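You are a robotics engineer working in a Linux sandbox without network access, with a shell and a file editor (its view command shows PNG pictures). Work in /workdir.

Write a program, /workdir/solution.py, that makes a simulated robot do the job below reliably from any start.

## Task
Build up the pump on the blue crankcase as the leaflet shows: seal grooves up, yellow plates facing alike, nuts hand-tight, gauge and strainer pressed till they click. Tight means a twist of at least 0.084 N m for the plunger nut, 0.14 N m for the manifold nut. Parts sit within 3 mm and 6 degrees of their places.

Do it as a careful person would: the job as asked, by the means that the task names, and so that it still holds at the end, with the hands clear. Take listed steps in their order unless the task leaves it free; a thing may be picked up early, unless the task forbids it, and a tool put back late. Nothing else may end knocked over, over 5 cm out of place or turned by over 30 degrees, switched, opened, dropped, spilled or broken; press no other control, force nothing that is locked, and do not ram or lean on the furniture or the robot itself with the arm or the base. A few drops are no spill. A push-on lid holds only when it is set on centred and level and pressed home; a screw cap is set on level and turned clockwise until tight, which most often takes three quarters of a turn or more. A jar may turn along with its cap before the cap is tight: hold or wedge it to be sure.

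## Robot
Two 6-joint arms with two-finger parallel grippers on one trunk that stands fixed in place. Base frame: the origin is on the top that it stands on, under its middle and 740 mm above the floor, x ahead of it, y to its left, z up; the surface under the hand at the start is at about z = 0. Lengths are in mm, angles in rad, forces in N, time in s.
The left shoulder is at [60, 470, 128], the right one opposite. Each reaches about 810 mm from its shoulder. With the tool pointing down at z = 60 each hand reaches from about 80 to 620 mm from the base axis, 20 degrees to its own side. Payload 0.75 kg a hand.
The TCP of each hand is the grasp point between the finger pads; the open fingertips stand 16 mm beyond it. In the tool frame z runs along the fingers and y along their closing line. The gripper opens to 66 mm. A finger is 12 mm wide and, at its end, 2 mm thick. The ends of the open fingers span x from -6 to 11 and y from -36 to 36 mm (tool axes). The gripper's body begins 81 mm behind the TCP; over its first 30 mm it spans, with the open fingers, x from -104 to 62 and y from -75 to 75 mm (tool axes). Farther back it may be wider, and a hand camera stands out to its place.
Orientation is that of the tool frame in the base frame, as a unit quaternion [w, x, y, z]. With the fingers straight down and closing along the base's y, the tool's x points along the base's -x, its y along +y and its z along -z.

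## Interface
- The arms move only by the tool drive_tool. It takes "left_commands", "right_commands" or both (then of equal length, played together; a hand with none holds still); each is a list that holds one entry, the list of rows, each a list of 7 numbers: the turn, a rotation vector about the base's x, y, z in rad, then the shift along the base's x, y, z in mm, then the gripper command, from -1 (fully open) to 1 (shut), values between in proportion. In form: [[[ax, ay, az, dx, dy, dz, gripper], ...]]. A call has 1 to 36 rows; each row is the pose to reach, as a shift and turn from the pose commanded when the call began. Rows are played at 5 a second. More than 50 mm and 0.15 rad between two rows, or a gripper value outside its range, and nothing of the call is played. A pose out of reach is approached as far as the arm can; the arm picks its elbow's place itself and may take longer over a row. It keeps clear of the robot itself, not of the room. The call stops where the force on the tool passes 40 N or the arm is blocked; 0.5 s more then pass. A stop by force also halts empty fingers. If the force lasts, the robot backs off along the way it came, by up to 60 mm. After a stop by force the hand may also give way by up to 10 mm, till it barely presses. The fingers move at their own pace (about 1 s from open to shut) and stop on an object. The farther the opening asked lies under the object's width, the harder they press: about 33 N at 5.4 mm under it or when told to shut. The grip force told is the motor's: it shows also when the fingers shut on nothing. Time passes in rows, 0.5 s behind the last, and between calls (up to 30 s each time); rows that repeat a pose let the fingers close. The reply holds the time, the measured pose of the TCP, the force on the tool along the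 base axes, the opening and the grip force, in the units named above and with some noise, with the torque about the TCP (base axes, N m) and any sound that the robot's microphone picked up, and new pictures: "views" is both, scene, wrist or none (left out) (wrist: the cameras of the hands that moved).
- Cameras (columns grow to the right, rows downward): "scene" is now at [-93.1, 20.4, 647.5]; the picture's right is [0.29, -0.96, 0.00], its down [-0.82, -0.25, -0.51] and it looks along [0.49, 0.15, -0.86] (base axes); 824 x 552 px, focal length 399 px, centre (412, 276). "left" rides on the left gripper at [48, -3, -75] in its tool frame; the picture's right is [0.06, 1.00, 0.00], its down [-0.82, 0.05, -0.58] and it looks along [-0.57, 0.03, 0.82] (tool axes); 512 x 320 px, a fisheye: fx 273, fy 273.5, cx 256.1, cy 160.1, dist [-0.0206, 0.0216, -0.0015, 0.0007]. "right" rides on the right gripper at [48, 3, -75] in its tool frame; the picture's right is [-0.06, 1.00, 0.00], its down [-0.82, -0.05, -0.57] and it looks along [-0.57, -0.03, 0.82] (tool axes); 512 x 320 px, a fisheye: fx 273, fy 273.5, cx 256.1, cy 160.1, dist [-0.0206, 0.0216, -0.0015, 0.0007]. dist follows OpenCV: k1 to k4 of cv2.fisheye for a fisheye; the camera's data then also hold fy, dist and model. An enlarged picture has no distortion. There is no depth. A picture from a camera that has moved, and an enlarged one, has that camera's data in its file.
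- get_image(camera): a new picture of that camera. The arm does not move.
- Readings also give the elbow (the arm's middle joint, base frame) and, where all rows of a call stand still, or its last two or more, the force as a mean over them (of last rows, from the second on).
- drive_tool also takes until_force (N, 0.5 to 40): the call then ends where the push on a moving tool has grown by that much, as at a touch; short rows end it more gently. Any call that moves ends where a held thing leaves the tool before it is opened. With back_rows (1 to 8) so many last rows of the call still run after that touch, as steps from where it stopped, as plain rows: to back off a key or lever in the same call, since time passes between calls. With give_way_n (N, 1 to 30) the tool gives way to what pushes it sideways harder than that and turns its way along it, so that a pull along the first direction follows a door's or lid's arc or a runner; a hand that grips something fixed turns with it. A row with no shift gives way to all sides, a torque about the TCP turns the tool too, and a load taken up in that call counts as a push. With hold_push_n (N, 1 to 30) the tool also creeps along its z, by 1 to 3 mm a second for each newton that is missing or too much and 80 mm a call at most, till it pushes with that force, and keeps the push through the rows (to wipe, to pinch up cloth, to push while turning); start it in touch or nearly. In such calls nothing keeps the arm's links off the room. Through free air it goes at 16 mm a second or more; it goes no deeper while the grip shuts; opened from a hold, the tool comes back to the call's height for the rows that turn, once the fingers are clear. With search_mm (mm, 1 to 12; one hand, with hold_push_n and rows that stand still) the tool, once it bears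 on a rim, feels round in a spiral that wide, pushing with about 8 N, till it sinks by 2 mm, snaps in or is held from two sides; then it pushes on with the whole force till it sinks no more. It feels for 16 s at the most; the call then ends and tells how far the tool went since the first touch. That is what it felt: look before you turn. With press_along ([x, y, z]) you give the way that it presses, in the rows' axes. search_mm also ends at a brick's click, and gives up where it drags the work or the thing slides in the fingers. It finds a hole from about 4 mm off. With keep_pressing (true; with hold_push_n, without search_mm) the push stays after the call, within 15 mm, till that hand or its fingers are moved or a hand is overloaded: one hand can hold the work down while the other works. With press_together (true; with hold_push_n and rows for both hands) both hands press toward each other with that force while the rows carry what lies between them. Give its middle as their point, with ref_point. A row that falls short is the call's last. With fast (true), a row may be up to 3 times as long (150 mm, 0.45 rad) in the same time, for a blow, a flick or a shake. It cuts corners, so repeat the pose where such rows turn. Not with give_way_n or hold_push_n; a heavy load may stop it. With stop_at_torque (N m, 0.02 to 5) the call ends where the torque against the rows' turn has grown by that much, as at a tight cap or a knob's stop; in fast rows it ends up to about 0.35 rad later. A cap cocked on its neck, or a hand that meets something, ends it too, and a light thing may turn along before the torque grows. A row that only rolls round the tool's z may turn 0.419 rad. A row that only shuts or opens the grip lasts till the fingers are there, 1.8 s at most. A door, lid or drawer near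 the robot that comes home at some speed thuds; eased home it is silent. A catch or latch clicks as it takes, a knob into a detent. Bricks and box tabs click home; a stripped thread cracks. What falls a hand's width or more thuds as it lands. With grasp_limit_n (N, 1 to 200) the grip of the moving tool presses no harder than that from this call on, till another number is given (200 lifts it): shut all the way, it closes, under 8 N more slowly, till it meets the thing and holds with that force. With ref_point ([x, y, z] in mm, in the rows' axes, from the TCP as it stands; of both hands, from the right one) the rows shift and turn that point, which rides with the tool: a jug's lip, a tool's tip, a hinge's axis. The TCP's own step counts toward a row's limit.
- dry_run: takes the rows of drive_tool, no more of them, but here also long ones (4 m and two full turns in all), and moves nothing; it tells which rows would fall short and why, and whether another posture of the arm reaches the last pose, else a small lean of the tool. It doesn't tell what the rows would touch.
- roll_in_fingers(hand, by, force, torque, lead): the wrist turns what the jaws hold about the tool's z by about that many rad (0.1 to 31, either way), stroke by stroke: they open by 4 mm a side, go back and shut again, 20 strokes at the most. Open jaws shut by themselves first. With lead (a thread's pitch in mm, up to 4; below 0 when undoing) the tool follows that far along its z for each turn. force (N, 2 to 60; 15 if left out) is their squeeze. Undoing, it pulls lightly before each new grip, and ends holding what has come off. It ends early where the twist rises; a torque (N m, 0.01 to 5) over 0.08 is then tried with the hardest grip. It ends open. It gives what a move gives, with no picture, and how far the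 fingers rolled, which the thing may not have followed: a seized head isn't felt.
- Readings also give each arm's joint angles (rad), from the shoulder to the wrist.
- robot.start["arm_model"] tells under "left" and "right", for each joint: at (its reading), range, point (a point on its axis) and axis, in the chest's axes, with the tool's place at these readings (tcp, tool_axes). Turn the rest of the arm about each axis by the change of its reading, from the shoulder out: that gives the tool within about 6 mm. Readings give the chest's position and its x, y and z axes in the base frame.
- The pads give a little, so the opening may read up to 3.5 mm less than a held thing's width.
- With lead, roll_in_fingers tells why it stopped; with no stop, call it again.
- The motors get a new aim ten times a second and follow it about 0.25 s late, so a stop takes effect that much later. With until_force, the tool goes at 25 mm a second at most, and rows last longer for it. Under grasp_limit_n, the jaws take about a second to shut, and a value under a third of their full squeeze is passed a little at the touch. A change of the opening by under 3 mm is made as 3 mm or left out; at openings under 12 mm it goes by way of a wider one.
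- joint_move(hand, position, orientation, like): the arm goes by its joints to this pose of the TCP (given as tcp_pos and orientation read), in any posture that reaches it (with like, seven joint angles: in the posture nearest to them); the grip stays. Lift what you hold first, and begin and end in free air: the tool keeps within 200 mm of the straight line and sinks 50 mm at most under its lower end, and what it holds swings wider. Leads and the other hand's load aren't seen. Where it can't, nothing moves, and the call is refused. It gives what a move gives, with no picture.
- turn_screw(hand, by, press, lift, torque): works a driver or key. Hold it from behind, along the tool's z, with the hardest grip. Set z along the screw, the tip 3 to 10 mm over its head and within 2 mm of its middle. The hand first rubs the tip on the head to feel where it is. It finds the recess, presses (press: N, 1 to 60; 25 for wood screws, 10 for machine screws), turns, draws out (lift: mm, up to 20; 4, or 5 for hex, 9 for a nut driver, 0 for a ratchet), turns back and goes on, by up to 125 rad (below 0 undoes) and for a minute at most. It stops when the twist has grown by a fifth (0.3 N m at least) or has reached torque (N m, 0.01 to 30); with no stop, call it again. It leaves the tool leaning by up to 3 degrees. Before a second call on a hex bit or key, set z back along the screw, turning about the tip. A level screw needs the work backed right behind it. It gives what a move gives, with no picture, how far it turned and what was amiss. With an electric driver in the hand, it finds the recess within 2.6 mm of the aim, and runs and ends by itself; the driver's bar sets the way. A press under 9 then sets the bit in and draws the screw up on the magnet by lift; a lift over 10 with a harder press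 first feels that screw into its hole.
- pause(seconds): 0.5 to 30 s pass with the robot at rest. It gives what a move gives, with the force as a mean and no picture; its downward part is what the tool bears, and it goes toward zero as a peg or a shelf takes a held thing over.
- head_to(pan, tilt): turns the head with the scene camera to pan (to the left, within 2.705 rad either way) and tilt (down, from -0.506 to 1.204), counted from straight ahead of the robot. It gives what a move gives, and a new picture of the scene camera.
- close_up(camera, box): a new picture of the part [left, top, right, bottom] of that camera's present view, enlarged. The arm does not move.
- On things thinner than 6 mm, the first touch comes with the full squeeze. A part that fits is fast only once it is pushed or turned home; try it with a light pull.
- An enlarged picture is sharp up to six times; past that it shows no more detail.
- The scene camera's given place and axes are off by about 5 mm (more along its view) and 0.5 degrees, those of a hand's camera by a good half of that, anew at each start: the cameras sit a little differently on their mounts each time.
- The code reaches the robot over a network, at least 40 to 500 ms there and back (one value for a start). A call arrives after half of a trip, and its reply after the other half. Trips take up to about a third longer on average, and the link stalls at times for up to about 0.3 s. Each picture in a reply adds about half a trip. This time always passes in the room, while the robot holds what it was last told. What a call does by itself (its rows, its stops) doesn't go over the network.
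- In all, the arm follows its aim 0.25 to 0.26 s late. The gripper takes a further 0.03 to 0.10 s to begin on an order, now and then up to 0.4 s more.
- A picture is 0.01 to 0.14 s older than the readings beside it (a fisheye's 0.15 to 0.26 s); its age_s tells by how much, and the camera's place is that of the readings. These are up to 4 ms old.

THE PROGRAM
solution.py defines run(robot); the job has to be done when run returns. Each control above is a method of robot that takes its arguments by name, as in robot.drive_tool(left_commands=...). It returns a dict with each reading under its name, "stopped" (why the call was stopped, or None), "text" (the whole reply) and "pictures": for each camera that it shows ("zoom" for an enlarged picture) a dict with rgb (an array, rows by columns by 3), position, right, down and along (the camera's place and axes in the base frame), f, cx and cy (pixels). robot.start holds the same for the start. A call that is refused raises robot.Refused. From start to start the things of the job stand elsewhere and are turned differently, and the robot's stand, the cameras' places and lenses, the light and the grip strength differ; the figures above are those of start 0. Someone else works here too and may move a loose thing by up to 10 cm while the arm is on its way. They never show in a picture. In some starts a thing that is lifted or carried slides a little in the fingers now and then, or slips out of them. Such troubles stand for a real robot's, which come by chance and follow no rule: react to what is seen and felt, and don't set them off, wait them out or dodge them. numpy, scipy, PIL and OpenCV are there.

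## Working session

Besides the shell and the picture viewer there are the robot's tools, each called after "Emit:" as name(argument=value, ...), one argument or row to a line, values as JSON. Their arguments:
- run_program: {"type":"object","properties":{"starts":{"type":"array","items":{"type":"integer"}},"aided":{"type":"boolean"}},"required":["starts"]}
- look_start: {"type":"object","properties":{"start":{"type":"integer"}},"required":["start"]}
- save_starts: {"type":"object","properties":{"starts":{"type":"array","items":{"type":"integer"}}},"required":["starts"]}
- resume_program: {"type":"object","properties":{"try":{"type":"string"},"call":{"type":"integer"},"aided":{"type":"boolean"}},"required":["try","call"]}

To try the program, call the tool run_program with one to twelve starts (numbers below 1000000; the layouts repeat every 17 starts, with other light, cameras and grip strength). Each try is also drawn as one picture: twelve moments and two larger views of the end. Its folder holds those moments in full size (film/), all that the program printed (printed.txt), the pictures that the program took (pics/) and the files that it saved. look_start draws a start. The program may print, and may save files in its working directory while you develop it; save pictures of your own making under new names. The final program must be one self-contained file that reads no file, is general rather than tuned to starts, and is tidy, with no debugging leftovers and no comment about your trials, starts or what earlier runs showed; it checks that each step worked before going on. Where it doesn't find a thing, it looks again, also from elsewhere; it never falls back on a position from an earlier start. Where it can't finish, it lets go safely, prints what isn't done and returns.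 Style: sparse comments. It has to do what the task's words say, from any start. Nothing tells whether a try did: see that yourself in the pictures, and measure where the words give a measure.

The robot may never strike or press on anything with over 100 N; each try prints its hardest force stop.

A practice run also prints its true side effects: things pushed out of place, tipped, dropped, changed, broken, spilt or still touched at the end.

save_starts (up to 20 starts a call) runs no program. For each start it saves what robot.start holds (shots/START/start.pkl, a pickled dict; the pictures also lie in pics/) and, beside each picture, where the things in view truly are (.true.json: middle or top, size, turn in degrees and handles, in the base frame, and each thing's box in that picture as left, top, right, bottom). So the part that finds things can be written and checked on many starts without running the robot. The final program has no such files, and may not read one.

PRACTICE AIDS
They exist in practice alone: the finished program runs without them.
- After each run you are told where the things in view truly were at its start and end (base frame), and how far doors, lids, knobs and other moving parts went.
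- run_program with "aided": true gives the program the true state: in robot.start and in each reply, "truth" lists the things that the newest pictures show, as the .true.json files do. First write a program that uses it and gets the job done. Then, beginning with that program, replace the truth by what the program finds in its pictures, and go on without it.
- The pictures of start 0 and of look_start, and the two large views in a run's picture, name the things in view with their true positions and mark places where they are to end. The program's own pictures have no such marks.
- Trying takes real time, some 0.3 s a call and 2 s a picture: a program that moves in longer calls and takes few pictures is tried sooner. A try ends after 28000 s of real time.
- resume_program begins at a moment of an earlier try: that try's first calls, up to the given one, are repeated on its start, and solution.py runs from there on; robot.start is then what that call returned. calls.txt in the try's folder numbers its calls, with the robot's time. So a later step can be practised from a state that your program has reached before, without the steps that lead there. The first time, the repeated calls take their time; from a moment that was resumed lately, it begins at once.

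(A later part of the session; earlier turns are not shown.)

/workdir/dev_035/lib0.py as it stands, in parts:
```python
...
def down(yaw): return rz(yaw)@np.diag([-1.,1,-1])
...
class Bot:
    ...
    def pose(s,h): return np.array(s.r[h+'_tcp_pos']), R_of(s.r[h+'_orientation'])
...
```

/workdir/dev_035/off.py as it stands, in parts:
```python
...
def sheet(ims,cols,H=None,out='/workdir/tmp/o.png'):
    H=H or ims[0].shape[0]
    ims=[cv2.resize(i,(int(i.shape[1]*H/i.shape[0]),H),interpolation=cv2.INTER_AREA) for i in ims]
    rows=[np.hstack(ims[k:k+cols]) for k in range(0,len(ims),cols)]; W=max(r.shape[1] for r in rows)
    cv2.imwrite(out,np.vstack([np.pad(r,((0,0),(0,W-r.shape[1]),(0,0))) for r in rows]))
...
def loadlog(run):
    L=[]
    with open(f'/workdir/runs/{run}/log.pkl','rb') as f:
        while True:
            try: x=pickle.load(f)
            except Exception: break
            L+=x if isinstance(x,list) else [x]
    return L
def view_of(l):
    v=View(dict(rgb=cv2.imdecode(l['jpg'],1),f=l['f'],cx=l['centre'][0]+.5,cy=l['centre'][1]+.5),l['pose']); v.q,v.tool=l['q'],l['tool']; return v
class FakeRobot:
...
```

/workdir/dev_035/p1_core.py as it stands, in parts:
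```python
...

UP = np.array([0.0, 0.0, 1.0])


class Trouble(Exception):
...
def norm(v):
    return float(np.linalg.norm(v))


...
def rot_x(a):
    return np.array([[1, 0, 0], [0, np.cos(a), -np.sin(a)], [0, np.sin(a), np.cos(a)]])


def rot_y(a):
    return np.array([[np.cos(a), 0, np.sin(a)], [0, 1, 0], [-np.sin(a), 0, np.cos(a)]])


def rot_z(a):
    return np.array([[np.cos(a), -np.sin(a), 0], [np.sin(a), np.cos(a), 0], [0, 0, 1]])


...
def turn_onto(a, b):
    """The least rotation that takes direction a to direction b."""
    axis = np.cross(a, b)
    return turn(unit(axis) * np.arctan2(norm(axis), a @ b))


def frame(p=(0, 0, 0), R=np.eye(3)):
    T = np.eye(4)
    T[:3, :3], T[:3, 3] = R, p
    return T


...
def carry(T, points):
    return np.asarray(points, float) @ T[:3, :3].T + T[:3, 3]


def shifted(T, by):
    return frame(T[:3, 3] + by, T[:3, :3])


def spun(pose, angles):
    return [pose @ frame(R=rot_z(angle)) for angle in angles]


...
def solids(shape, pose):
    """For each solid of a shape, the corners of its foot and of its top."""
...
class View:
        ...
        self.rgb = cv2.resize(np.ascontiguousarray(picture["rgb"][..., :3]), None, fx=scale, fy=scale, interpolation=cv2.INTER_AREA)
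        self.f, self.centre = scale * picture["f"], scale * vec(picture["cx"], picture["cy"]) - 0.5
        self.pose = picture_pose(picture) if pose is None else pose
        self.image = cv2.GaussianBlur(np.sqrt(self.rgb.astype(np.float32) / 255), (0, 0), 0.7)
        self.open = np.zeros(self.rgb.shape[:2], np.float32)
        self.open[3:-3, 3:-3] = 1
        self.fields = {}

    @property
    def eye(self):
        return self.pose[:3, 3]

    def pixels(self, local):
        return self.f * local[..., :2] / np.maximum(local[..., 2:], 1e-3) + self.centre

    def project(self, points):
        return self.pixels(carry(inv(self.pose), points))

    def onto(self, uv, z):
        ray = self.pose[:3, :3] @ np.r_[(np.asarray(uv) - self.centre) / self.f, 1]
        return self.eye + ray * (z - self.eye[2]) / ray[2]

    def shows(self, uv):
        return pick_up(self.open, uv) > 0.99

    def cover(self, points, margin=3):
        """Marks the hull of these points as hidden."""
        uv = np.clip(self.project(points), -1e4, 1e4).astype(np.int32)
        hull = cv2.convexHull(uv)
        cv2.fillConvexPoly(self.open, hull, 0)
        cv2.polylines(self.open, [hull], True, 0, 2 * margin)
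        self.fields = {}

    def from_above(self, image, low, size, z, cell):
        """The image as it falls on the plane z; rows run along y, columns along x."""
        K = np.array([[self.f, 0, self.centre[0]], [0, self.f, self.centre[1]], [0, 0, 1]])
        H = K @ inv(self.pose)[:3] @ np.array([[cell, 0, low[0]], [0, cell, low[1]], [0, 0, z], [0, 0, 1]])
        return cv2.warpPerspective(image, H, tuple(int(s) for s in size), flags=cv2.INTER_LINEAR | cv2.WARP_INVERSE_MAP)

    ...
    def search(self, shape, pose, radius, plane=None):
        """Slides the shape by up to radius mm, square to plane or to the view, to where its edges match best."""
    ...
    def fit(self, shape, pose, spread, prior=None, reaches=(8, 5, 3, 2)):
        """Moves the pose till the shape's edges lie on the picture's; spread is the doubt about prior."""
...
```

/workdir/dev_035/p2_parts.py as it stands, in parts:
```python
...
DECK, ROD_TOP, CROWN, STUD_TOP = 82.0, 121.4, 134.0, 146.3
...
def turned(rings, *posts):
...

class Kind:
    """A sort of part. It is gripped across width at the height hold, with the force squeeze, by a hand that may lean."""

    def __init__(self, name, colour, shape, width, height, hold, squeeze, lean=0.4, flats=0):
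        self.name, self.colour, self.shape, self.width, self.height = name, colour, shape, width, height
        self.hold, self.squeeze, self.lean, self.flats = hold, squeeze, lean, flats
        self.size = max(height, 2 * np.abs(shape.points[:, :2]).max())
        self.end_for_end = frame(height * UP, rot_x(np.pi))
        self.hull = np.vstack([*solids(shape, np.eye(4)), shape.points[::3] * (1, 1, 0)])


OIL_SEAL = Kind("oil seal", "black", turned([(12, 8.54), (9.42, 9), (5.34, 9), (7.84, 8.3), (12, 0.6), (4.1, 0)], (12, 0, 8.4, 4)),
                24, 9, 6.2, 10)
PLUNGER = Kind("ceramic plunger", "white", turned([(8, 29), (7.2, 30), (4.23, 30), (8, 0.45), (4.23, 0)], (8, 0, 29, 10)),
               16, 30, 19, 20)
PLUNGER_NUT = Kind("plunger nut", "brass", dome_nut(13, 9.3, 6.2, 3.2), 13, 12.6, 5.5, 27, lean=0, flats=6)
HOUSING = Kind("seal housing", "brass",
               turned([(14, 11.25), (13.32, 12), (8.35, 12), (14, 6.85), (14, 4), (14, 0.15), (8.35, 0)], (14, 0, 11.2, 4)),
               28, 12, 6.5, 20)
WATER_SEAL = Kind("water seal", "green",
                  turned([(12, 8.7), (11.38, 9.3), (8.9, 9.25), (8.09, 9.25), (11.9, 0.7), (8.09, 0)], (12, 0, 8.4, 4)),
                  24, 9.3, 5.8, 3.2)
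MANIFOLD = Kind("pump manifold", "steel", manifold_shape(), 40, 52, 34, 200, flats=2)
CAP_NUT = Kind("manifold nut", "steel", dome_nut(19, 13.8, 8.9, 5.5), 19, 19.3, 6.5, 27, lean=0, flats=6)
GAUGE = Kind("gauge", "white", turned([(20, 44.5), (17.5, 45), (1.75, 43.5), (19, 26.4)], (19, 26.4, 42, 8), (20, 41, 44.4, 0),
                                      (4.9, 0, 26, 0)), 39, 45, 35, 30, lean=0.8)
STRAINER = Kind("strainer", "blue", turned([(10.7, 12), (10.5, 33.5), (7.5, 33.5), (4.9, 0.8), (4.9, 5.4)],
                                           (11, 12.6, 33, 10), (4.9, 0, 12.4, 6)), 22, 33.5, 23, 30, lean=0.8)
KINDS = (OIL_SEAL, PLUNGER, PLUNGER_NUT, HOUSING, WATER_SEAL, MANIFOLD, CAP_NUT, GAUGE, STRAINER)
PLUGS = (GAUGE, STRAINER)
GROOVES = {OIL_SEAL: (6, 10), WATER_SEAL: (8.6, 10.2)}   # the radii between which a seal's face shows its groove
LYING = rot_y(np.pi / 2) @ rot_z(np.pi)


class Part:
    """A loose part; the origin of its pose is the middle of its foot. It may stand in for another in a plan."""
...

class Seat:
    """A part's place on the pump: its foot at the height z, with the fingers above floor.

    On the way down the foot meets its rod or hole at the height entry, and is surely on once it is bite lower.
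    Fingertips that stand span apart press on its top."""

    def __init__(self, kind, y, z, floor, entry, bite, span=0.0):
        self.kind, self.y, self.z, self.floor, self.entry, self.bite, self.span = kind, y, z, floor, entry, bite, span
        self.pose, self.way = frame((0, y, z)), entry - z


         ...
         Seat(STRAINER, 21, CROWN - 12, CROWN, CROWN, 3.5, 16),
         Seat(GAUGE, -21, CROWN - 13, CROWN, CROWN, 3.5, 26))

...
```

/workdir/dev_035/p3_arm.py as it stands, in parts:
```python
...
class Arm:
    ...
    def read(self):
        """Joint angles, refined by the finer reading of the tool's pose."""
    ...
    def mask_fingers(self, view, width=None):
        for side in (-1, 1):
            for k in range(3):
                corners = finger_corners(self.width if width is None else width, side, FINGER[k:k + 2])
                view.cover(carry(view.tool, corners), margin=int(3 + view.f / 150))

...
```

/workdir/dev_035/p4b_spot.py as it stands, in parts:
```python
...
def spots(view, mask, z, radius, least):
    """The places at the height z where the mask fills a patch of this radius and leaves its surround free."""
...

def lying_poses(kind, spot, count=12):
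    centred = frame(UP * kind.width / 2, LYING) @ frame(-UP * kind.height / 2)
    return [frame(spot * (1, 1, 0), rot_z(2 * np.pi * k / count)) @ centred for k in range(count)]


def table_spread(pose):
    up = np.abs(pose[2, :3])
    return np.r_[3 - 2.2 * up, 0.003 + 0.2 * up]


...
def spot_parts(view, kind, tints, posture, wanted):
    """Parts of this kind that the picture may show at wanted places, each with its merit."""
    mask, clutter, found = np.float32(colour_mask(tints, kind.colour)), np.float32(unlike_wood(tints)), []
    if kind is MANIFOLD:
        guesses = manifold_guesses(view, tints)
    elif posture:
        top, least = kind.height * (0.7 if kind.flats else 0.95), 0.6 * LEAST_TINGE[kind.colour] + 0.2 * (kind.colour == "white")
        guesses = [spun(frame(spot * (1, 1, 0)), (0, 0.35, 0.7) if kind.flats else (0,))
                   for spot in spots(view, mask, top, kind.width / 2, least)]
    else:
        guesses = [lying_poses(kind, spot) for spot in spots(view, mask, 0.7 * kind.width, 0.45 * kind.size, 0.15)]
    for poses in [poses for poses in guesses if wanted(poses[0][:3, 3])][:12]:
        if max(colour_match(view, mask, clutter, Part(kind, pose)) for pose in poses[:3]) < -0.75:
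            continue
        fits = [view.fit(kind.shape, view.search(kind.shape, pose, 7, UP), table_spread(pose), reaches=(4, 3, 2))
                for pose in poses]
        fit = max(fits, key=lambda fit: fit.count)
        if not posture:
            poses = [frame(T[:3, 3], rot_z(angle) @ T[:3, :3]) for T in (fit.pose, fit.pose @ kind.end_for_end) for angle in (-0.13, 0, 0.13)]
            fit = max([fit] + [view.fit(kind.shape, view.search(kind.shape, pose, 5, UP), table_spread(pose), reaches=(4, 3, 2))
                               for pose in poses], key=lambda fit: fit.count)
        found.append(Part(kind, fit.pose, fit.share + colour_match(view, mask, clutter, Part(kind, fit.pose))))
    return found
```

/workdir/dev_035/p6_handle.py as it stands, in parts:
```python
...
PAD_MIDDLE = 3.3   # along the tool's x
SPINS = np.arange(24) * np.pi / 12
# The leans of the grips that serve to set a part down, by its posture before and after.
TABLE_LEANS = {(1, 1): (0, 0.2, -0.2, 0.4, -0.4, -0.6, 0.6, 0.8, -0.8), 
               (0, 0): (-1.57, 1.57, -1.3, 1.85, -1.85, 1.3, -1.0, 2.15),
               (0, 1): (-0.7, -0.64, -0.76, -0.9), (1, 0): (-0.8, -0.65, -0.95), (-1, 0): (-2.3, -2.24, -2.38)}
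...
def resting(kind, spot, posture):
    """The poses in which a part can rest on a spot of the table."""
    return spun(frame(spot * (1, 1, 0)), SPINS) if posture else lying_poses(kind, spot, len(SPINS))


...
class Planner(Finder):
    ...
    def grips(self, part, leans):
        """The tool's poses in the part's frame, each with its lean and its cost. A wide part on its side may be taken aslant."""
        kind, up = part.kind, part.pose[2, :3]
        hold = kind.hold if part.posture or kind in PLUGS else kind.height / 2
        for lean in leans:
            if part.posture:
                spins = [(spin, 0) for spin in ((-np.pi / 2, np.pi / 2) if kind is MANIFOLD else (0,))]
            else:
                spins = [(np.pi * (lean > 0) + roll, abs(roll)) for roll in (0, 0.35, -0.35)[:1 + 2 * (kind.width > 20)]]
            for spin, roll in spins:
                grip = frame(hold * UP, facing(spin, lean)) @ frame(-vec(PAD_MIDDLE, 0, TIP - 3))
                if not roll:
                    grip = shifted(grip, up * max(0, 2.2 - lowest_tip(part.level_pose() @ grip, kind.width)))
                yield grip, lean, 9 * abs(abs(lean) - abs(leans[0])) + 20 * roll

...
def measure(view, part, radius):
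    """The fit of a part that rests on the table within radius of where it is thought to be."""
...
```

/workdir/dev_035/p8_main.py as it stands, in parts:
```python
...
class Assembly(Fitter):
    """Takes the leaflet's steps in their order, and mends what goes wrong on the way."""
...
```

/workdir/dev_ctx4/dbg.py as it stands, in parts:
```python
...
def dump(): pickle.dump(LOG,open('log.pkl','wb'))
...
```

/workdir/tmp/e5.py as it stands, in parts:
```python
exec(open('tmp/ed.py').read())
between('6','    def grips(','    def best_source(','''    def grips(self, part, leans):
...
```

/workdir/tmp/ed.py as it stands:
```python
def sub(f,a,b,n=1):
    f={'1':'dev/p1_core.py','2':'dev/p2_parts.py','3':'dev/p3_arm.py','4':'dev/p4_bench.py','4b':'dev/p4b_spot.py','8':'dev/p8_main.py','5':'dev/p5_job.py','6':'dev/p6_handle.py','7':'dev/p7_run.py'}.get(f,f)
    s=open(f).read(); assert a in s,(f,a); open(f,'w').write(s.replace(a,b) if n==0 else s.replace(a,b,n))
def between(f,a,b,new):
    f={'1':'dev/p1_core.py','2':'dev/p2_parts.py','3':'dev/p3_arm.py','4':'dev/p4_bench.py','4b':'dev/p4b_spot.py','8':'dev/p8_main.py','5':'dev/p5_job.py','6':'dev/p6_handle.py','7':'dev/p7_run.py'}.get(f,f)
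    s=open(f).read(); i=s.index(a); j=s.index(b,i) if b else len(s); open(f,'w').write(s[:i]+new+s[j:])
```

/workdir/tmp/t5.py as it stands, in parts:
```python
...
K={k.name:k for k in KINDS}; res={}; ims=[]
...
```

```bash
cd /workdir; python - <<'E'
exec(open('tmp/ed.py').read())
between('2','class Kind:','OIL_SEAL = ','''class Kind:
    """A sort of part. It is gripped across width at the height hold, with the force squeeze, by a hand that may lean.

    Its bulk is at the height middle. On its side its axis rises by one of slants."""

    def __init__(self, name, colour, shape, width, height, hold, squeeze, lean=0.4, flats=0, middle=None, slants=(0,)):
        self.name, self.colour, self.shape, self.width, self.height = name, colour, shape, width, height
        self.hold, self.squeeze, self.lean, self.flats, self.slants = hold, squeeze, lean, flats, slants
        self.middle = middle or height / 2
        self.size = max(height, 2 * np.abs(shape.points[:, :2]).max())
        self.hull = np.vstack([*solids(shape, np.eye(4)), shape.points[::3] * (1, 1, 0)])

    def rested(self, spot, R):
        """Its pose on the table with these axes and its middle over the spot."""
        T = frame(spot, R) @ frame(-UP * self.middle)
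        return shifted(T, -UP * carry(T, self.shape.points)[:, 2].min())

    def standing(self, spot, posture):
        spins = (0, 0.35, 0.7) if self.flats else (0,)
        return [self.rested(spot, rot_z(spin) @ rot_x(np.pi * (posture < 0))) for spin in spins]

    def lying(self, spot, headings):
        flat_down = rot_z(np.pi / 6 * (self.flats == 6))
        return [self.rested(spot, on_side(heading, slant) @ flat_down) for slant in self.slants for heading in headings]


''')
between('2','GAUGE = Kind(','KINDS = (','''GAUGE = Kind("gauge", "white",
             turned([(20.5, 41.05), (17.95, 41.6), (1.8, 40.1), (20.5, 37.55), (19.5, 22.5), (18, 21), (4.95, 7.45), (4.95, 6.35),
                     (4.95, 1), (3.95, 0)],
                    (19.5, 22.5, 37.3, 8), (20.5, 37.55, 40.9, 0), (18, 21, 30, 0), (7, 12.8, 22, 0), (4.95, 1, 12.3, 6)),
             40, 41.6, 32, 30, lean=0.8, middle=32, slants=(0, 0.654))
STRAINER = Kind("strainer", "blue", turned([(10.7, 12), (10.5, 33.5), (7.5, 33.5), (4.9, 0.8), (4.9, 5.4)],
                                           (11, 12.6, 33, 10), (4.9, 0, 12.4, 6)), 22, 33.5, 23, 30, lean=0.8, middle=23)
''')
sub('2','''LYING = rot_y(np.pi / 2) @ rot_z(np.pi)
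''','')
sub('2','''class Kind:''','''def on_side(heading, slant=0.0):
    """The axes of a part that lies with its x up."""
    return rot_z(heading) @ rot_y(np.pi / 2 - slant) @ rot_z(np.pi)


class Kind:''')
between('2','''    @property
    def middle''','class Seat:','''    @property
    def middle(self):
        return carry(self.pose, UP * self.kind.middle)

    @property
    def posture(self):
        """1 upright, 0 on its side, -1 upside down."""
        return round(0.7 * self.pose[2, 2])

    @property
    def heading(self):
        return float(np.arctan2(self.pose[1, 2], self.pose[0, 2]))

    def level_pose(self):
        """The pose made to stand or lie exactly."""
        if self.posture:
            R = turn_onto(self.pose[:3, 2], self.posture * UP) @ self.pose[:3, :3]
        else:
            R = on_side(self.heading, min(self.kind.slants, key=lambda slant: abs(np.sin(slant) - self.pose[2, 2])))
        return frame(self.middle, R) @ frame(-UP * self.kind.middle)


''')
sub('2',"Seat(GAUGE, -21, CROWN - 13,","Seat(GAUGE, -21, CROWN - 12.3,")
between('4b','def lying_poses','def table_spread','')
sub('4b','''        guesses = [spun(frame(spot * (1, 1, 0)), (0, 0.35, 0.7) if kind.flats else (0,))
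                   for spot in spots(view, mask, top, kind.width / 2, least)]''','''        guesses = [kind.standing(spot, 1) for spot in spots(view, mask, top, kind.width / 2, least)]''')
sub('4b',"[lying_poses(kind, spot) for spot in","[kind.lying(spot, SPINS[::2]) for spot in")
sub('4b','''            poses = [frame(T[:3, 3], rot_z(angle) @ T[:3, :3]) for T in (fit.pose, fit.pose @ kind.end_for_end) for angle in (-0.13, 0, 0.13)]
''','''            rough = Part(kind, fit.pose)
            poses = kind.lying(rough.middle, [rough.heading + flip + angle for flip in (0, np.pi) for angle in (-0.13, 0, 0.13)])
''')
sub('6',"SPINS = np.arange(24) * np.pi / 12\n","")
sub('1',"UP = np.array([0.0, 0.0, 1.0])\n","UP = np.array([0.0, 0.0, 1.0])\nSPINS = np.arange(24) * np.pi / 12\n")
sub('6',"return spun(frame(spot * (1, 1, 0)), SPINS) if posture else lying_poses(kind, spot, len(SPINS))","return spun(frame(spot * (1, 1, 0)), SPINS) if posture else [kind.rested(spot, on_side(heading)) for heading in SPINS]")
sub('6',"hold = kind.hold if part.posture or kind in PLUGS else kind.height / 2","hold = kind.hold if part.posture else kind.middle")
sub('6',"(0, 0.2, -0.2, 0.4, -0.4, -0.6, 0.6, 0.8, -0.8), \n","(0, 0.2, -0.2, 0.4, -0.4, -0.6, 0.6, 0.8, -0.8),\n")
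E
cat > tmp/c.py <<'E'
# cache all see views with truth of interest
exec(open('/workdir/dev/off.py').read())
out=[]
for d in sorted(glob.glob('runs/035_start*')+glob.glob('runs/034_start*')):
    run=d[5:]; L=loadlog(run)
    for i,l in enumerate(L):
        if l['tag']=='see' and l['kind']!='pump manifold':
            l=dict(l); l['run']=run; l['i']=i; t=None
            if l.get('truth'):
                c=[x for x in l['truth'] if x['name'].startswith(l['kind']) and norm(np.array(x['centre'][:2])-l['fit'][:2,3])<40]
                t=min(c,key=lambda x:norm(np.array(x['centre'][:2])-l['fit'][:2,3])) if c else None
            l['truth']=t; out.append(l)
pickle.dump(out,open('tmp/sees.pkl','wb')); print(len(out))
from collections import Counter
print(sorted(Counter((l['run'][:3],l['kind'],l['truth'] and round(l['truth']['tilt']/10)*10,round(l['fit'][2,2])) for l in out).items(),key=str))
E
python tmp/c.py
```

```text
936
[(('034', 'ceramic plunger', None, 1), 76), (('034', 'gauge', None, 1), 24), (('034', 'manifold nut', None, 0), 2), (('034', 'manifold nut', None, 1), 68), (('034', 'oil seal', None, 1), 74), (('034', 'plunger nut', None, 1), 84), (('034', 'seal housing', None, 1), 74), (('034', 'strainer', None, 0), 26), (('034', 'water seal', None, 1), 68), (('035', 'ceramic plunger', 0, 1), 36), (('035', 'ceramic plunger', 90, 0), 6), (('035', 'ceramic plunger', None, 1), 1), (('035', 'gauge', None, -1), 4), (('035', 'gauge', None, 0), 22), (('035', 'gauge', None, 1), 30), (('035', 'manifold nut', 0, 1), 4), (('035', 'manifold nut', None, 1), 35), (('035', 'oil seal', 0, 1), 44), (('035', 'oil seal', None, 1), 2), (('035', 'plunger nut', 0, 0), 4), (('035', 'plunger nut', 0, 1), 42), (('035', 'plunger nut', 90, 0), 1), (('035', 'plunger nut', 90, 1), 4), (('035',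 'seal housing', 0, 1), 69), (('035', 'seal housing', 180, 1), 2), (('035', 'seal housing', 90, 0), 4), (('035', 'seal housing', None, 1), 4), (('035', 'strainer', None, -1), 2), (('035', 'strainer', None, 0), 49), (('035', 'strainer', None, 1), 1), (('035', 'water seal', 0, 1), 49), (('035', 'water seal', 180, -1), 9), (('035', 'water seal', 180, 1), 4), (('035', 'water seal', 20, -1), 1), (('035', 'water seal', 20, 1), 2), (('035', 'water seal', 70, 1), 1), (('035', 'water seal', 90, 0), 7), (('035', 'water seal', None, 1), 1)]
```

```bash
cd /workdir; cat > tmp/d.py <<'E'
exec(open('/workdir/dev/off.py').read())
S=pickle.load(open('tmp/sees.pkl','rb')); K={k.name:k for k in KINDS}; job=Assembly(FakeRobot(2))
def other_way(view,part,radius):
    kind=part.kind
    poses=kind.standing(part.middle,1)+kind.standing(part.middle,-1)+kind.lying(part.middle,SPINS)
    def spread(T): return np.r_[3-np.abs(T[2,:3]),0.003+0.2*np.abs(T[2,:3])]
    fits=[view.fit(kind.shape,view.search(kind.shape,T,radius,UP),spread(T),reaches=(10,6,4,3,2)) for T in poses]
    fits=sorted((f for f in fits if f.pose[:3,2]@part.pose[:3,2]<.9),key=lambda f:-f.count*f.share)
    fits=[measure(view,Part(kind,f.pose),4) for f in fits[:3]]
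    return max((f for f in fits if f.pose[:3,2]@part.pose[:3,2]<.9),key=lambda f:f.count*f.share,default=None)
res=[]
half=int(sys.argv[1])
for n,l in enumerate(S):
    if n%2!=half: continue
    kind=K[l['kind']]
    if l['run'][:3]=='034' and kind is not STRAINER and n%6>1 and l['share']>.6: continue
    v=view_of(l); job.arms[0].mask_fingers(v,l['width'])
    part=Part(kind,l['fit']); 
    if kind is GAUGE and part.posture>0: part.pose=l['fit']
    t0=time.time(); fit=measure(v,part,10); o=other_way(v,Part(kind,fit.pose),14)
    res.append((n,fit,o,time.time()-t0))
pickle.dump([(n,vars(f),o and vars(o),t) for n,f,o,t in res],open('tmp/d%d.pkl'%half,'wb'))
E
export OMP_NUM_THREADS=1 OPENBLAS_NUM_THREADS=1; time (python tmp/d.py 0 & python tmp/d.py 1; wait)
cat > tmp/e.py <<'E'
exec(open('/workdir/dev/off.py').read())
S=pickle.load(open('tmp/sees.pkl','rb')); K={k.name:k for k in KINDS}
R=sorted(pickle.load(open('tmp/d0.pkl','rb'))+pickle.load(open('tmp/d1.pkl','rb')),key=lambda r:r[0])
print('time',np.mean([r[3] for r in R]))
for kind in K:
    rat=[]
    for n,f,o,t in R:
        l=S[n]
        if l['kind']!=kind or o is None: continue
        r=o['count']*o['share']/(f['count']*f['share']+1e-3); tl=lambda p: round(np.degrees(np.arccos(np.clip(p['pose'][2,2],-1,1))))
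        wrong=l['truth'] and abs(l['truth']['tilt']-tl(f))>40
        if r>float(sys.argv[1]) or wrong: print('  ',n,l['run'],l['i'],'true',l['truth'] and l['truth']['tilt'],'| fit',tl(f),'%.2f %d'%(f['share'],f['count']),'| other',tl(o),'%.2f %d'%(o['share'],o['count']),'ratio %.2f'%r,'dot %.2f'%(f['pose'][:3,2]@o['pose'][:3,2]),'WRONG' if wrong else '')
        rat.append(r)
    if rat: print(kind,len(rat),np.percentile(rat,[10,50,90]))
E
python tmp/e.py 0.95
```

```text
Still running in the background as job /tmp/bash_jobs.1000/7d728726935d (pid 10050).
```

```bash
ps aux | grep tmp/d.py | head; ls -la /workdir/tmp/d?.pkl
```

```text
agent    10385  0.0  0.0   4324  2696 ?        S    05:55   0:00 grep tmp/d.pyls: cannot access '/workdir/tmp/d?.pkl': No such file or directory
```

```bash
cd /workdir; grep -vE "^\s+(#|lower|settled|press )" runs/035_start36/say.txt | cut -c1-220 | head -90; grep -E "housing" runs/034_start19/say.txt | cut -c1-200 | head -40
```

```text
calibrated left 8 [-4.36  9.01  0.42] 71.1
calibrated right 8 [-2.24  8.95  4.22] 124.2
SURVEY [277.94   6.65   0.  ] 0.001 [('pump manifold', 436.0, -275.0, np.float64(0.94)), ('oil seal', 206.0, 43.0, np.float64(1.0)), ('seal housing', 154.0, -120.0, np.float64(0.98)), ('water seal', 385.0, 73.0, np.float
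cwd /workdir/runs/035_start36 mode [9, 10, 11]
PLAN seal housing [ 154.31 -120.04    5.97] -> -42.0 right lean 0 merit 17.4 bold 0 t 130.4 [wall 114 cpu 18]
PLAN seal housing [ 154.31 -120.04    5.97] -> -42.0 right lean 0 merit 17.4 bold 0 t 130.4 [wall 116 cpu 19]
  see seal housing [ 155.22 -124.35   -0.97] moved [ 0.91 -4.31 -0.94] 0.797
  see seal housing [ 155.7  -124.19   -1.02] moved [ 0.48  0.15 -0.05] 0.84
  STOPPED 59 drive_tool stopped in row 2 (right hand): the force on the tool passed its limit at 44 N (the readings are from after the stop); the commanded pose is now the measured one
    NOT settled 1 [-0.78 -0.04 -8.41 -8.12  2.36 -0.07]
TROUBLE the fingers do not get round the seal housing 149.3 [wall 128 cpu 21]
PLAN seal housing [ 155.7  -124.2     4.98] -> -42.0 right lean 0.2 merit 13.6 bold 0 t 152.2 [wall 133 cpu 22]
  see seal housing [ 157.99 -123.85   -0.69] moved [2.29 0.35 0.33] 0.826
  see seal housing [ 158.19 -124.21   -0.23] moved [ 0.2  -0.37  0.46] 0.928
  STOPPED 69 drive_tool stopped in row 2 (right hand): the force on the tool passed its limit at 42 N (the readings are from after the stop); the commanded pose is now the measured one
    NOT settled 1 [-0.4  -0.82 -7.94 -5.99  7.92  1.69]
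TROUBLE the fingers do not get round the seal housing 165.2 [wall 144 cpu 23]
PLAN seal housing [ 158.2  -124.22    5.77] -> -42.0 left lean 0.4 merit 12.372 bold 0 t 168.0 [wall 150 cpu 24]
  see seal housing [ 151.42 -119.36    0.28] moved [-6.78  4.85  0.51] 0.907
  see seal housing [ 151.51 -119.92   -0.32] moved [ 0.1  -0.56 -0.6 ] 0.953
  shut 26.5 19.0 [ 0.09 -0.84  0.12] 199.0
  held [ 4.75 -0.09 19.62] change [ 0.28 -0.09  1.01 -0.23 -0.08 -0.  ] 0.991 26.5
  pump [-1.93 -0.05  0.09  0.15  0.37 -0.12] 0.973 156.713
  peck (0, 0, 0) -0.117 26.5 217.8
  home 6.877 26.5 227.4
  seated [ 1.44  1.09 -0.76] 0.898 131.97
DONE seal housing -42.0 high -0.759 t 232.5 [wall 194 cpu 27]
RESULT seal housing placed 102 ['t get round the seal housing', 't get round the seal housing']
PLAN seal housing [ 220.12 -160.22    6.02] -> 0.0 right lean 0 merit 15.188 bold 0 t 232.5 [wall 195 cpu 27]
PLAN seal housing [ 220.12 -160.22    6.02] -> 0.0 right lean 0 merit 15.188 bold 0 t 232.5 [wall 196 cpu 28]
  see seal housing [ 219.6  -163.27   -0.63] moved [-0.52 -3.05 -0.65] 0.831
  see seal housing [ 220.07 -163.45   -1.19] moved [ 0.48 -0.18 -0.56] 0.843
  STOPPED 117 drive_tool stopped in row 2 (right hand): the force on the tool passed its limit at 40 N (the readings are from after the stop); the commanded pose is now the measured one
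    NOT settled 0 [  1.79  -0.11  -8.27  -7.23   2.03 -13.48]
TROUBLE the fingers do not get round the seal housing 254.2 [wall 206 cpu 29]
PLAN seal housing [ 220.08 -163.46    4.81] -> 0.0 right lean 0.2 merit 13.6 bold 0 t 257.0 [wall 210 cpu 30]
  see seal housing [ 222.1  -164.46   -0.92] moved [ 2.02 -1.01  0.27] 0.804
  see seal housing [ 222.17 -164.54   -0.45] moved [ 0.07 -0.08  0.47] 0.913
  STOPPED 126 drive_tool stopped in row 2 (right hand): the force on the tool passed its limit at 44 N (the readings are from after the stop); the commanded pose is now the measured one
    NOT settled 1 [-0.04 -1.42 -7.58 -7.98  6.72  2.41]
TROUBLE the fingers do not get round the seal housing 267.9 [wall 216 cpu 31]
PLAN seal housing [ 222.17 -164.55    5.55] -> 0.0 right lean -0.2 merit 10.849 bold 0 t 270.7 [wall 220 cpu 32]
  see seal housing [ 219.   -161.47   -0.96] moved [-3.16  3.08 -0.51] 0.795
  see seal housing [ 219.41 -161.29   -0.87] moved [0.4  0.18 0.09] 0.904
  STOPPED 135 drive_tool stopped in row 2 (right hand): the force on the tool passed its limit at 44 N (the readings are from after the stop); the commanded pose is now the measured one
    NOT settled 1 [ 0.03 -0.13 -9.07  4.8   5.22  3.89]
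TROUBLE the fingers do not get round the seal housing 287.5 [wall 231 cpu 33]
PLAN seal housing [ 219.41 -161.29    5.13] -> 0.0 right lean 0 merit 6.188 bold 0 t 290.3 [wall 235 cpu 34]
  see seal housing [ 219.76 -163.86   -0.75] moved [ 0.36 -2.57  0.13] 0.803
  see seal housing [ 219.8  -163.5    -1.13] moved [ 0.04  0.35 -0.38] 0.883
  STOPPED 144 drive_tool stopped in row 2 (right hand): the force on the tool passed its limit at 46 N (the readings are from after the stop); the commanded pose is now the measured one
    NOT settled 1 [-0.07 -1.48 -8.33 -6.02  1.51 -4.77]
TROUBLE the fingers do not get round the seal housing 305.5 [wall 247 cpu 36]
PLAN seal housing [ 219.8  -163.51    4.87] -> 0.0 right lean -0.4 merit 4.792 bold 0 t 308.3 [wall 252 cpu 37]
  see seal housing [ 220.55 -161.3    -1.42] moved [ 0.75  2.21 -0.29] 0.917
  see seal housing [ 220.32 -161.15   -1.07] moved [-0.23  0.15  0.34] 1.0
  STOPPED 154 drive_tool stopped in row 2 (right hand): the force on the tool passed its limit at 40 N (the readings are from after the stop); the commanded pose is now the measured one
    NOT settled 0 [ 1.3   0.42 -8.81 -0.99  3.11 -0.99]
TROUBLE the fingers do not get round the seal housing 327.2 [wall 265 cpu 39]
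PLAN seal housing [ 220.32 -161.15    4.93] -> 0.0 right lean 0.2 merit 2.6 bold 0 t 330.1 [wall 269 cpu 40]
  see seal housing [ 222.23 -164.47   -0.83] moved [ 1.91 -3.32  0.25] 0.844
  see seal housing [ 221.99 -164.4    -0.55] moved [-0.24  0.07  0.28] 0.912
  STOPPED 164 drive_tool stopped in row 2 (right hand): the force on the tool passed its limit at 43 N (the readings are from after the stop); the commanded pose is now the measured one
    NOT settled 1 [-0.95 -1.29 -7.79 -7.32  4.46  0.81]
TROUBLE the fingers do not get round the seal housing 347.9 [wall 281 cpu 41]
PLAN seal housing [ 221.99 -164.41    5.45] -> 0.0 right lean -0.2 merit -0.151 bold 0 t 350.8 [wall 286 cpu 42]
  see seal housing [ 218.87 -161.38   -1.28] moved [-3.11  3.02 -0.73] 0.792
  see seal housing [ 219.44 -161.12   -1.21] moved [0.57 0.26 0.07] 0.888
  STOPPED 173 drive_tool stopped in row 2 (right hand): the force on the tool passed its limit at 43 N (the readings are from after the stop); the commanded pose is now the measured one
    NOT settled 1 [ 0.41 -0.65 -9.13  3.82  7.2   9.5 ]
TROUBLE the fingers do not get round the seal housing 367.7 [wall 299 cpu 44]
PLAN seal housing [ 219.44 -161.12    4.79] -> 0.0 right lean 0.4 merit -4.0 bold 0 t 370.5 [wall 303 cpu 45]
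  see seal housing [ 224.88 -164.44   -0.16] moved [ 5.44 -3.32  1.06] 0.878
  see seal housing [ 224.66 -164.37    0.45] moved [-0.21  0.07  0.61] 0.952
  STOPPED 183 drive_tool stopped in row 2 (right hand): the force on the tool passed its limit at 40 N (the readings are from after the stop); the commanded pose is now the measured one
    NOT settled 1 [-1.25 -0.89 -6.86 -5.56 13.58  3.99]
TROUBLE the fingers do not get round the seal housing 388.3 [wall 317 cpu 46]
PLAN seal housing [ 224.67 -164.39    6.45] -> 0.0 right lean 0 merit -6.812 bold 0 t 391.1 [wall 323 cpu 47]
  see seal housing [ 219.01 -163.27    0.43] moved [-5.65  1.11 -0.02] 0.861
  see seal housing [ 219.72 -162.95   -0.24] moved [ 0.7   0.31 -0.67] 0.912
  STOPPED 193 drive_tool stopped in row 2 (right hand): the force on the tool passed its limit at 44 N (the readings are from after the stop); the commanded pose is now the measured one
    NOT settled 1 [ 0.15 -1.19 -7.42 -8.55  4.79 -4.25]
TROUBLE the fingers do not get round the seal housing 405.6 [wall 338 cpu 49]
RESULT seal housing FAILED 173 ['t get round the seal housing', 't get round the seal housing', 't get round the seal housing', 't get round the seal housing', 't get round the seal housing', 't get round the seal housin
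PLAN seal housing [  80.98 -340.72    5.97] -> 42.0 right lean -0.2 merit 3.823 bold 0 t 408.4 [wall 346 cpu 51]
PLAN seal housing [  80.98 -340.72    5.97] -> 42.0 right lean -0.2 merit 3.823 bold 0 t 408.4 [wall 348 cpu 51]
  see seal housing [  81.33 -343.27   -0.58] moved [ 0.34 -2.55 -0.55] 0.477
TROUBLE there is no room to grip the seal housing 415.9 [wall 355 cpu 52]
PLAN seal housing [  81.33 -343.27    5.42] -> 42.0 right lean -0.2 merit -1.961 bold 7 t 419.6 [wall 361 cpu 54]
  see seal housing [  81.25 -343.35   -2.05] moved [-0.07 -0.08 -1.47] 0.457
SURVEY [274.69  -0.59   0.  ] 0.001 [('pump manifold', 433.0, -283.0, np.float64(0.92)), ('oil seal', 202.0, 36.0, np.float64(1.0)), ('oil seal', 267.0, 273.0, np.float64(0.99)), ('oil seal', 234.0, 1
PLAN seal housing [ 151.01 -127.18    5.96] -> -42.0 right lean 0 merit 16.6 bold 0 t 1547.9 [wall 999 cpu 98]
  see seal housing [ 151.2  -126.83   -0.1 ] moved [ 0.19  0.34 -0.06] 0.852
  see seal housing [ 151.29 -127.24   -0.13] moved [ 0.09 -0.41 -0.03] 0.848
DONE seal housing -42.0 high -0.216 t 1636.9 [wall 1053 cpu 101]
PLAN seal housing [ 216.78 -167.46    6.01] -> 0.0 right lean 0.2 merit 14.8 bold 0 t 1636.9 [wall 1055 cpu 102]
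  see seal housing [ 217.33 -167.      0.3 ] moved [0.54 0.46 0.3 ] 0.813
  see seal housing [ 217.1  -167.11    0.34] moved [-0.23 -0.11  0.03] 0.895
DONE seal housing 0.0 high 0.262 t 1715.8 [wall 1103 cpu 107]
TROUBLE no seal housing can be gripped 1715.8 [wall 1106 cpu 109]
TROUBLE no seal housing can be gripped 1715.8 [wall 1109 cpu 111]
TROUBLE no seal housing can be gripped 1715.8 [wall 1112 cpu 112]
TROUBLE no seal housing can be gripped 1715.8 [wall 1117 cpu 114]
TROUBLE no seal housing can be gripped 1715.8 [wall 1119 cpu 116]
TROUBLE no seal housing can be gripped 1715.8 [wall 1120 cpu 117]
TROUBLE no seal housing can be gripped 1715.8 [wall 1122 cpu 118]
TROUBLE no seal housing can be gripped 1715.8 [wall 1125 cpu 119]
TROUBLE no seal housing can be gripped 1715.8 [wall 1129 cpu 121]
TROUBLE no seal housing can be gripped 1715.8 [wall 1130 cpu 122]
TROUBLE no seal housing can be gripped 1715.8 [wall 1132 cpu 123]
TROUBLE no seal housing can be gripped 1715.8 [wall 1134 cpu 125]
TROUBLE no seal housing can be gripped 1715.8 [wall 1135 cpu 126]
TROUBLE no seal housing can be gripped 1715.8 [wall 1137 cpu 127]
TROUBLE no seal housing can be gripped 1715.8 [wall 1139 cpu 129]
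TROUBLE no seal housing can be gripped 1715.8 [wall 1140 cpu 130]
TROUBLE no seal housing can be gripped 1715.8 [wall 1142 cpu 131]
TROUBLE no seal housing can be gripped 1715.8 [wall 1145 cpu 132]
TROUBLE no seal housing can be gripped 1715.8 [wall 1149 cpu 134]
TROUBLE no seal housing can be gripped 1715.8 [wall 1151 cpu 135]
TROUBLE no seal housing can be gripped 1715.8 [wall 1153 cpu 136]
TROUBLE no seal housing can be gripped 1715.8 [wall 1155 cpu 138]
TROUBLE no seal housing can be gripped 1715.8 [wall 1159 cpu 140]
TROUBLE no seal housing can be gripped 1715.8 [wall 1161 cpu 142]
TROUBLE no seal housing can be gripped 1715.8 [wall 1164 cpu 144]
```

```bash
cd /workdir; grep -A40 "RESULT seal housing FAILED" runs/035_start36/say.txt | grep -vE "^\s+(lower|settled|press )" | cut -c1-200 | head -50; ls -la tmp/d?.pkl; cat /tmp/bash_jobs.1000/7d728726935d/stdout | head -150
```

```text
RESULT seal housing FAILED 173 ['t get round the seal housing', 't get round the seal housing', 't get round the seal housing', 't get round the seal housing', 't get round the seal housing', 't get r
PLAN seal housing [  80.98 -340.72    5.97] -> 42.0 right lean -0.2 merit 3.823 bold 0 t 408.4 [wall 346 cpu 51]
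PLAN seal housing [  80.98 -340.72    5.97] -> 42.0 right lean -0.2 merit 3.823 bold 0 t 408.4 [wall 348 cpu 51]
      #54 see
  see seal housing [  81.33 -343.27   -0.58] moved [ 0.34 -2.55 -0.55] 0.477
TROUBLE there is no room to grip the seal housing 415.9 [wall 355 cpu 52]
PLAN seal housing [  81.33 -343.27    5.42] -> 42.0 right lean -0.2 merit -1.961 bold 7 t 419.6 [wall 361 cpu 54]
      #55 see
  see seal housing [  81.25 -343.35   -2.05] moved [-0.07 -0.08 -1.47] 0.457
TROUBLE there is no room to grip the seal housing 425.1 [wall 368 cpu 55]
PLAN seal housing [  81.25 -343.35    3.95] -> 42.0 right lean -0.2 merit -7.198 bold 7 t 429.0 [wall 375 cpu 56]
      #56 see
  see seal housing [  81.48 -342.72   -3.17] moved [ 0.22  0.63 -1.12] 0.589
      #57 see
  see seal housing [  81.88 -342.62   -4.78] moved [ 0.41  0.1  -1.61] 0.795
  STOPPED 212 drive_tool stopped in row 2 (right hand): the force on the tool passed its limit at 50 N (the readings are from after the stop); the commanded pose is now the measured one
    NOT settled 0 [ 0.05  0.58 -5.85  1.81 -3.01 -3.03]
TROUBLE the fingers do not get round the seal housing 442.6 [wall 393 cpu 58]
PLAN seal housing [  81.88 -342.62    1.22] -> [165.   0.   0.] right lean -0.6 merit -2.956 bold 3 t 445.4 [wall 401 cpu 60]
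      #58 see
  see seal housing [  80.29 -346.24   -4.61] moved [-1.59 -3.62  0.17] 0.882
TROUBLE there is no room to grip the seal housing 450.7 [wall 404 cpu 60]
TROUBLE no seal housing can be gripped 453.9 [wall 411 cpu 62]
TROUBLE no seal housing can be gripped 453.9 [wall 417 cpu 63]
RESULT seal housing FAILED 46 ['oom to grip the seal housing', 'oom to grip the seal housing', 't get round the seal housing', 'oom to grip the seal housing', ' seal housing can be gripped', ' seal ho
END calls 219 [wall 420 cpu 63]ls: cannot access 'tmp/d?.pkl': No such file or directory
```

```bash
cat /tmp/bash_jobs.1000/7d728726935d/stdout | cut -c1-130 | head -170; cat /tmp/bash_jobs.1000/7d728726935d/stderr
```

```text
time 3.8993270549045245
   284 034_start24 28 true None | fit 0 0.00 0 | other 90 0.01 1 ratio 5.35 dot 0.00 
   680 035_start39 28 true None | fit 0 0.00 0 | other 90 0.00 0 ratio 1.11 dot 0.00 
oil seal 71 [0.37 0.52 0.74]
   6 034_start17 45 true None | fit 0 0.25 20 | other 90 0.28 23 ratio 1.25 dot 0.00 
   7 034_start17 48 true None | fit 0 0.79 69 | other 180 0.93 63 ratio 1.07 dot -1.00 
   51 034_start18 45 true None | fit 0 0.37 8 | other 90 0.42 19 ratio 2.49 dot -0.00 
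   294 034_start24 55 true None | fit 0 0.82 73 | other 180 0.93 63 ratio 0.98 dot -1.00 
   342 034_start25 57 true None | fit 0 0.73 65 | other 180 0.84 57 ratio 1.01 dot -1.00 
   600 035_start37 83 true 0 | fit 0 0.75 67 | other 180 0.93 64 ratio 1.17 dot -1.00 
   601 035_start37 84 true 0 | fit 0 0.83 74 | other 180 0.98 67 ratio 1.08 dot -1.00 
   638 035_start38 40 true 0 | fit 0 0.83 74 | other 180 0.96 65 ratio 1.02 dot -1.00 
   640 035_start38 44 true 90 | fit 90 0.69 62 | other 90 0.76 58 ratio 1.04 dot -1.00 
   685 035_start39 41 true 0 | fit 0 0.76 68 | other 180 0.85 58 ratio 0.96 dot -1.00 
   688 035_start39 55 true 0 | fit 0 0.78 69 | other 180 0.95 64 ratio 1.14 dot -1.00 
   752 035_start41 73 true 0 | fit 0 0.77 69 | other 180 0.91 62 ratio 1.07 dot -1.00 
   793 035_start42 43 true 0 | fit 0 0.79 70 | other 180 0.91 62 ratio 1.01 dot -1.00 
   869 035_start44 43 true 90 | fit 90 0.61 54 | other 90 0.68 50 ratio 1.04 dot -1.00 
   870 035_start44 44 true 90 | fit 90 0.59 52 | other 90 0.81 58 ratio 1.52 dot -0.02 
ceramic plunger 69 [0.64 0.85 1.07]
   207 034_start22 82 true None | fit 0 0.01 1 | other 180 0.03 1 ratio 3.40 dot -1.00 
   644 035_start38 66 true 0 | fit 90 0.42 44 | other 0 0.67 81 ratio 2.89 dot -0.00 WRONG
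   645 035_start38 67 true 0 | fit 90 0.48 49 | other 0 0.75 90 ratio 2.87 dot -0.00 WRONG
   647 035_start38 70 true 0 | fit 90 0.58 70 | other 180 0.66 68 ratio 1.10 dot -0.00 WRONG
   648 035_start38 71 true 0 | fit 90 0.54 64 | other 0 0.69 69 ratio 1.38 dot -0.00 WRONG
   649 035_start38 73 true 90 | fit 0 0.49 59 | other 90 0.54 55 ratio 1.02 dot -0.00 WRONG
   650 035_start38 74 true 90 | fit 0 0.40 48 | other 90 0.57 67 ratio 1.99 dot 0.00 WRONG
   651 035_start38 75 true 90 | fit 0 0.38 46 | other 90 0.52 59 ratio 1.75 dot 0.00 WRONG
   652 035_start38 76 true 90 | fit 0 0.43 52 | other 90 0.56 66 ratio 1.66 dot 0.00 WRONG
plunger nut 79 [0.44 0.53 1.03]
   608 035_start37 100 true 180 | fit 0 0.68 102 | other 180 0.77 87 ratio 0.96 dot -1.00 WRONG
   609 035_start37 101 true 180 | fit 0 0.78 117 | other 180 0.81 92 ratio 0.82 dot -1.00 WRONG
   910 035_start45 87 true None | fit 0 0.26 41 | other 90 0.28 45 ratio 1.20 dot -0.00 
   911 035_start45 103 true None | fit 0 0.21 32 | other 90 0.32 51 ratio 2.39 dot -0.00 
   912 035_start45 119 true None | fit 0 0.26 40 | other 90 0.29 46 ratio 1.30 dot 0.00 
seal housing 103 [0.49 0.65 0.78]
   518 035_start34 131 true None | fit 0 0.00 0 | other 90 0.01 1 ratio 10.38 dot 0.00 
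   612 035_start37 109 true 180 | fit 0 0.52 74 | other 180 0.70 55 ratio 1.01 dot -1.00 WRONG
   613 035_start37 110 true 180 | fit 180 0.61 51 | other 0 0.59 86 ratio 1.61 dot -1.00 
   614 035_start37 111 true 180 | fit 180 0.59 49 | other 0 0.62 90 ratio 1.89 dot -1.00 
   615 035_start37 112 true 180 | fit 180 0.61 53 | other 0 0.56 82 ratio 1.42 dot -1.00 
   616 035_start37 113 true 180 | fit 180 0.68 57 | other 0 0.62 89 ratio 1.40 dot -1.00 
   617 035_start37 114 true 180 | fit 180 0.70 59 | other 0 0.66 96 ratio 1.53 dot -1.00 
   662 035_start38 131 true 20 | fit 0 0.40 58 | other 90 0.51 74 ratio 1.58 dot 0.00 
   663 035_start38 132 true 20 | fit 180 0.24 20 | other 90 0.60 88 ratio 10.61 dot 0.00 WRONG
   665 035_start38 136 true 72 | fit 0 0.06 6 | other 90 0.27 23 ratio 15.93 dot 0.00 WRONG
   732 035_start40 67 true 180 | fit 0 0.46 66 | other 180 0.68 49 ratio 1.11 dot -1.00 WRONG
   766 035_start41 113 true 180 | fit 0 0.53 74 | other 180 0.79 64 ratio 1.29 dot -1.00 WRONG
   767 035_start41 114 true 180 | fit 180 0.64 54 | other 0 0.60 87 ratio 1.51 dot -1.00 
   768 035_start41 115 true 180 | fit 180 0.67 56 | other 0 0.67 97 ratio 1.74 dot -1.00 
   841 035_start43 73 true 180 | fit 0 0.57 82 | other 180 0.72 53 ratio 0.82 dot -1.00 WRONG
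   842 035_start43 74 true 180 | fit 180 0.57 47 | other 0 0.60 86 ratio 1.91 dot -1.00 
   843 035_start43 75 true 180 | fit 180 0.67 56 | other 0 0.61 88 ratio 1.41 dot -1.00 
   883 035_start44 94 true 0 | fit 0 0.57 82 | other 90 0.56 81 ratio 0.98 dot -0.00 
water seal 97 [0.4  0.48 1.45]
manifold nut 67 [0.33 0.44 0.55]
   283 034_start23 220 true None | fit 0 0.06 6 | other 53 0.10 16 ratio 4.91 dot 0.61 
   549 035_start35 135 true None | fit 0 0.07 7 | other 52 0.38 68 ratio 50.79 dot 0.61 
   552 035_start35 187 true None | fit 0 0.19 19 | other 180 0.69 118 ratio 22.62 dot -1.00 
   624 035_start37 140 true None | fit 0 0.10 8 | other 90 0.25 38 ratio 10.61 dot 0.00 
   625 035_start37 169 true None | fit 90 0.38 45 | other 90 0.78 133 ratio 6.05 dot -1.00 
   628 035_start37 185 true None | fit 90 0.42 57 | other 90 0.77 132 ratio 4.24 dot -1.00 
   629 035_start37 186 true None | fit 90 0.40 49 | other 90 0.79 113 ratio 4.59 dot -1.00 
   675 035_start38 183 true None | fit 0 0.09 8 | other 90 0.22 36 ratio 10.36 dot -0.00 
   678 035_start38 228 true None | fit 0 0.08 7 | other 90 0.13 24 ratio 5.25 dot -0.00 
   679 035_start38 255 true None | fit 0 0.19 20 | other 180 0.27 45 ratio 3.08 dot -1.00 
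   814 035_start42 179 true None | fit 0 0.17 16 | other 53 0.81 142 ratio 39.58 dot 0.61 
   815 035_start42 208 true None | fit 0 0.20 17 | other 53 0.74 126 ratio 26.57 dot 0.61 
   816 035_start42 237 true None | fit 90 0.20 34 | other 53 0.72 134 ratio 13.78 dot -0.44 
   817 035_start42 266 true None | fit 0 0.19 14 | other 52 0.77 131 ratio 37.68 dot 0.61 
   818 035_start42 295 true None | fit 90 0.15 24 | other 53 0.73 134 ratio 25.69 dot -0.78 
   927 035_start45 200 true None | fit 0 0.17 17 | other 180 0.72 126 ratio 30.99 dot -1.00 
gauge 64 [ 0.14  0.28 19.97]
   623 035_start37 135 true None | fit 90 0.56 47 | other 90 0.59 47 ratio 1.03 dot -1.00 
   670 035_start38 174 true None | fit 0 0.29 24 | other 180 0.80 68 ratio 7.80 dot -1.00 
   771 035_start41 190 true None | fit 90 0.38 43 | other 90 0.60 53 ratio 1.95 dot -1.00 
   810 035_start42 112 true None | fit 90 0.10 6 | other 90 0.14 6 ratio 1.38 dot -1.00 
   811 035_start42 127 true None | fit 90 0.13 8 | other 90 0.17 7 ratio 1.20 dot -1.00 
strainer 78 [0.36 0.51 0.78]

real	20m32.129s
user	39m36.197s
sys	0m1.060s
```

```bash
cd /workdir; cat > tmp/g.py <<'E'
exec(open('/workdir/dev/off.py').read())
S=pickle.load(open('tmp/sees.pkl','rb')); K={k.name:k for k in KINDS}
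ims=[]
for n in map(int,sys.argv[3:]):
    l=S[n]; v=view_of(l); k=K[l['kind']]; uv=v.project(carry(l['fit'],UP*k.middle)); r=int(.8*k.size*v.f/norm(l['fit'][:3,3]-v.eye))
    im=cv2.getRectSubPix(v.rgb[:,:,::-1].copy(),(2*r,2*r),tuple(uv)); im=cv2.resize(im,(400,400),interpolation=cv2.INTER_CUBIC)
    cv2.putText(im,'%d t=%s'%(n,l['truth'] and (l['truth']['tilt'],l['truth']['yaw'])),(3,14),0,.5,(0,255,255),1); ims.append(im)
sheet(ims,int(sys.argv[1]),int(sys.argv[2]))
E
python - <<'E'
import pickle
S=pickle.load(open('/workdir/tmp/sees.pkl','rb'))
print([(n,l['kind'][:9],l['truth']['tilt']) for n,l in enumerate(S) if l['truth'] and l['truth']['tilt']>20 and l['kind'] in('seal housing','ceramic plunger')])
print([(n,l['run'],l['i']) for n,l in enumerate(S) if l['run']=='035_start36'][-5:])
E
python tmp/g.py 6 310 608 609 610 611 640 641 869 870 600 601 688 752
```

```text
[(535, 'seal hous', 90), (536, 'seal hous', 90), (537, 'seal hous', 90), (538, 'seal hous', 90), (608, 'seal hous', 180), (609, 'seal hous', 180), (640, 'ceramic p', 90), (641, 'ceramic p', 90), (794, 'ceramic p', 90), (795, 'ceramic p', 90), (869, 'ceramic p', 90), (870, 'ceramic p', 90)]
[(588, '035_start36', 54), (589, '035_start36', 55), (590, '035_start36', 56), (591, '035_start36', 57), (592, '035_start36', 58)]
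```

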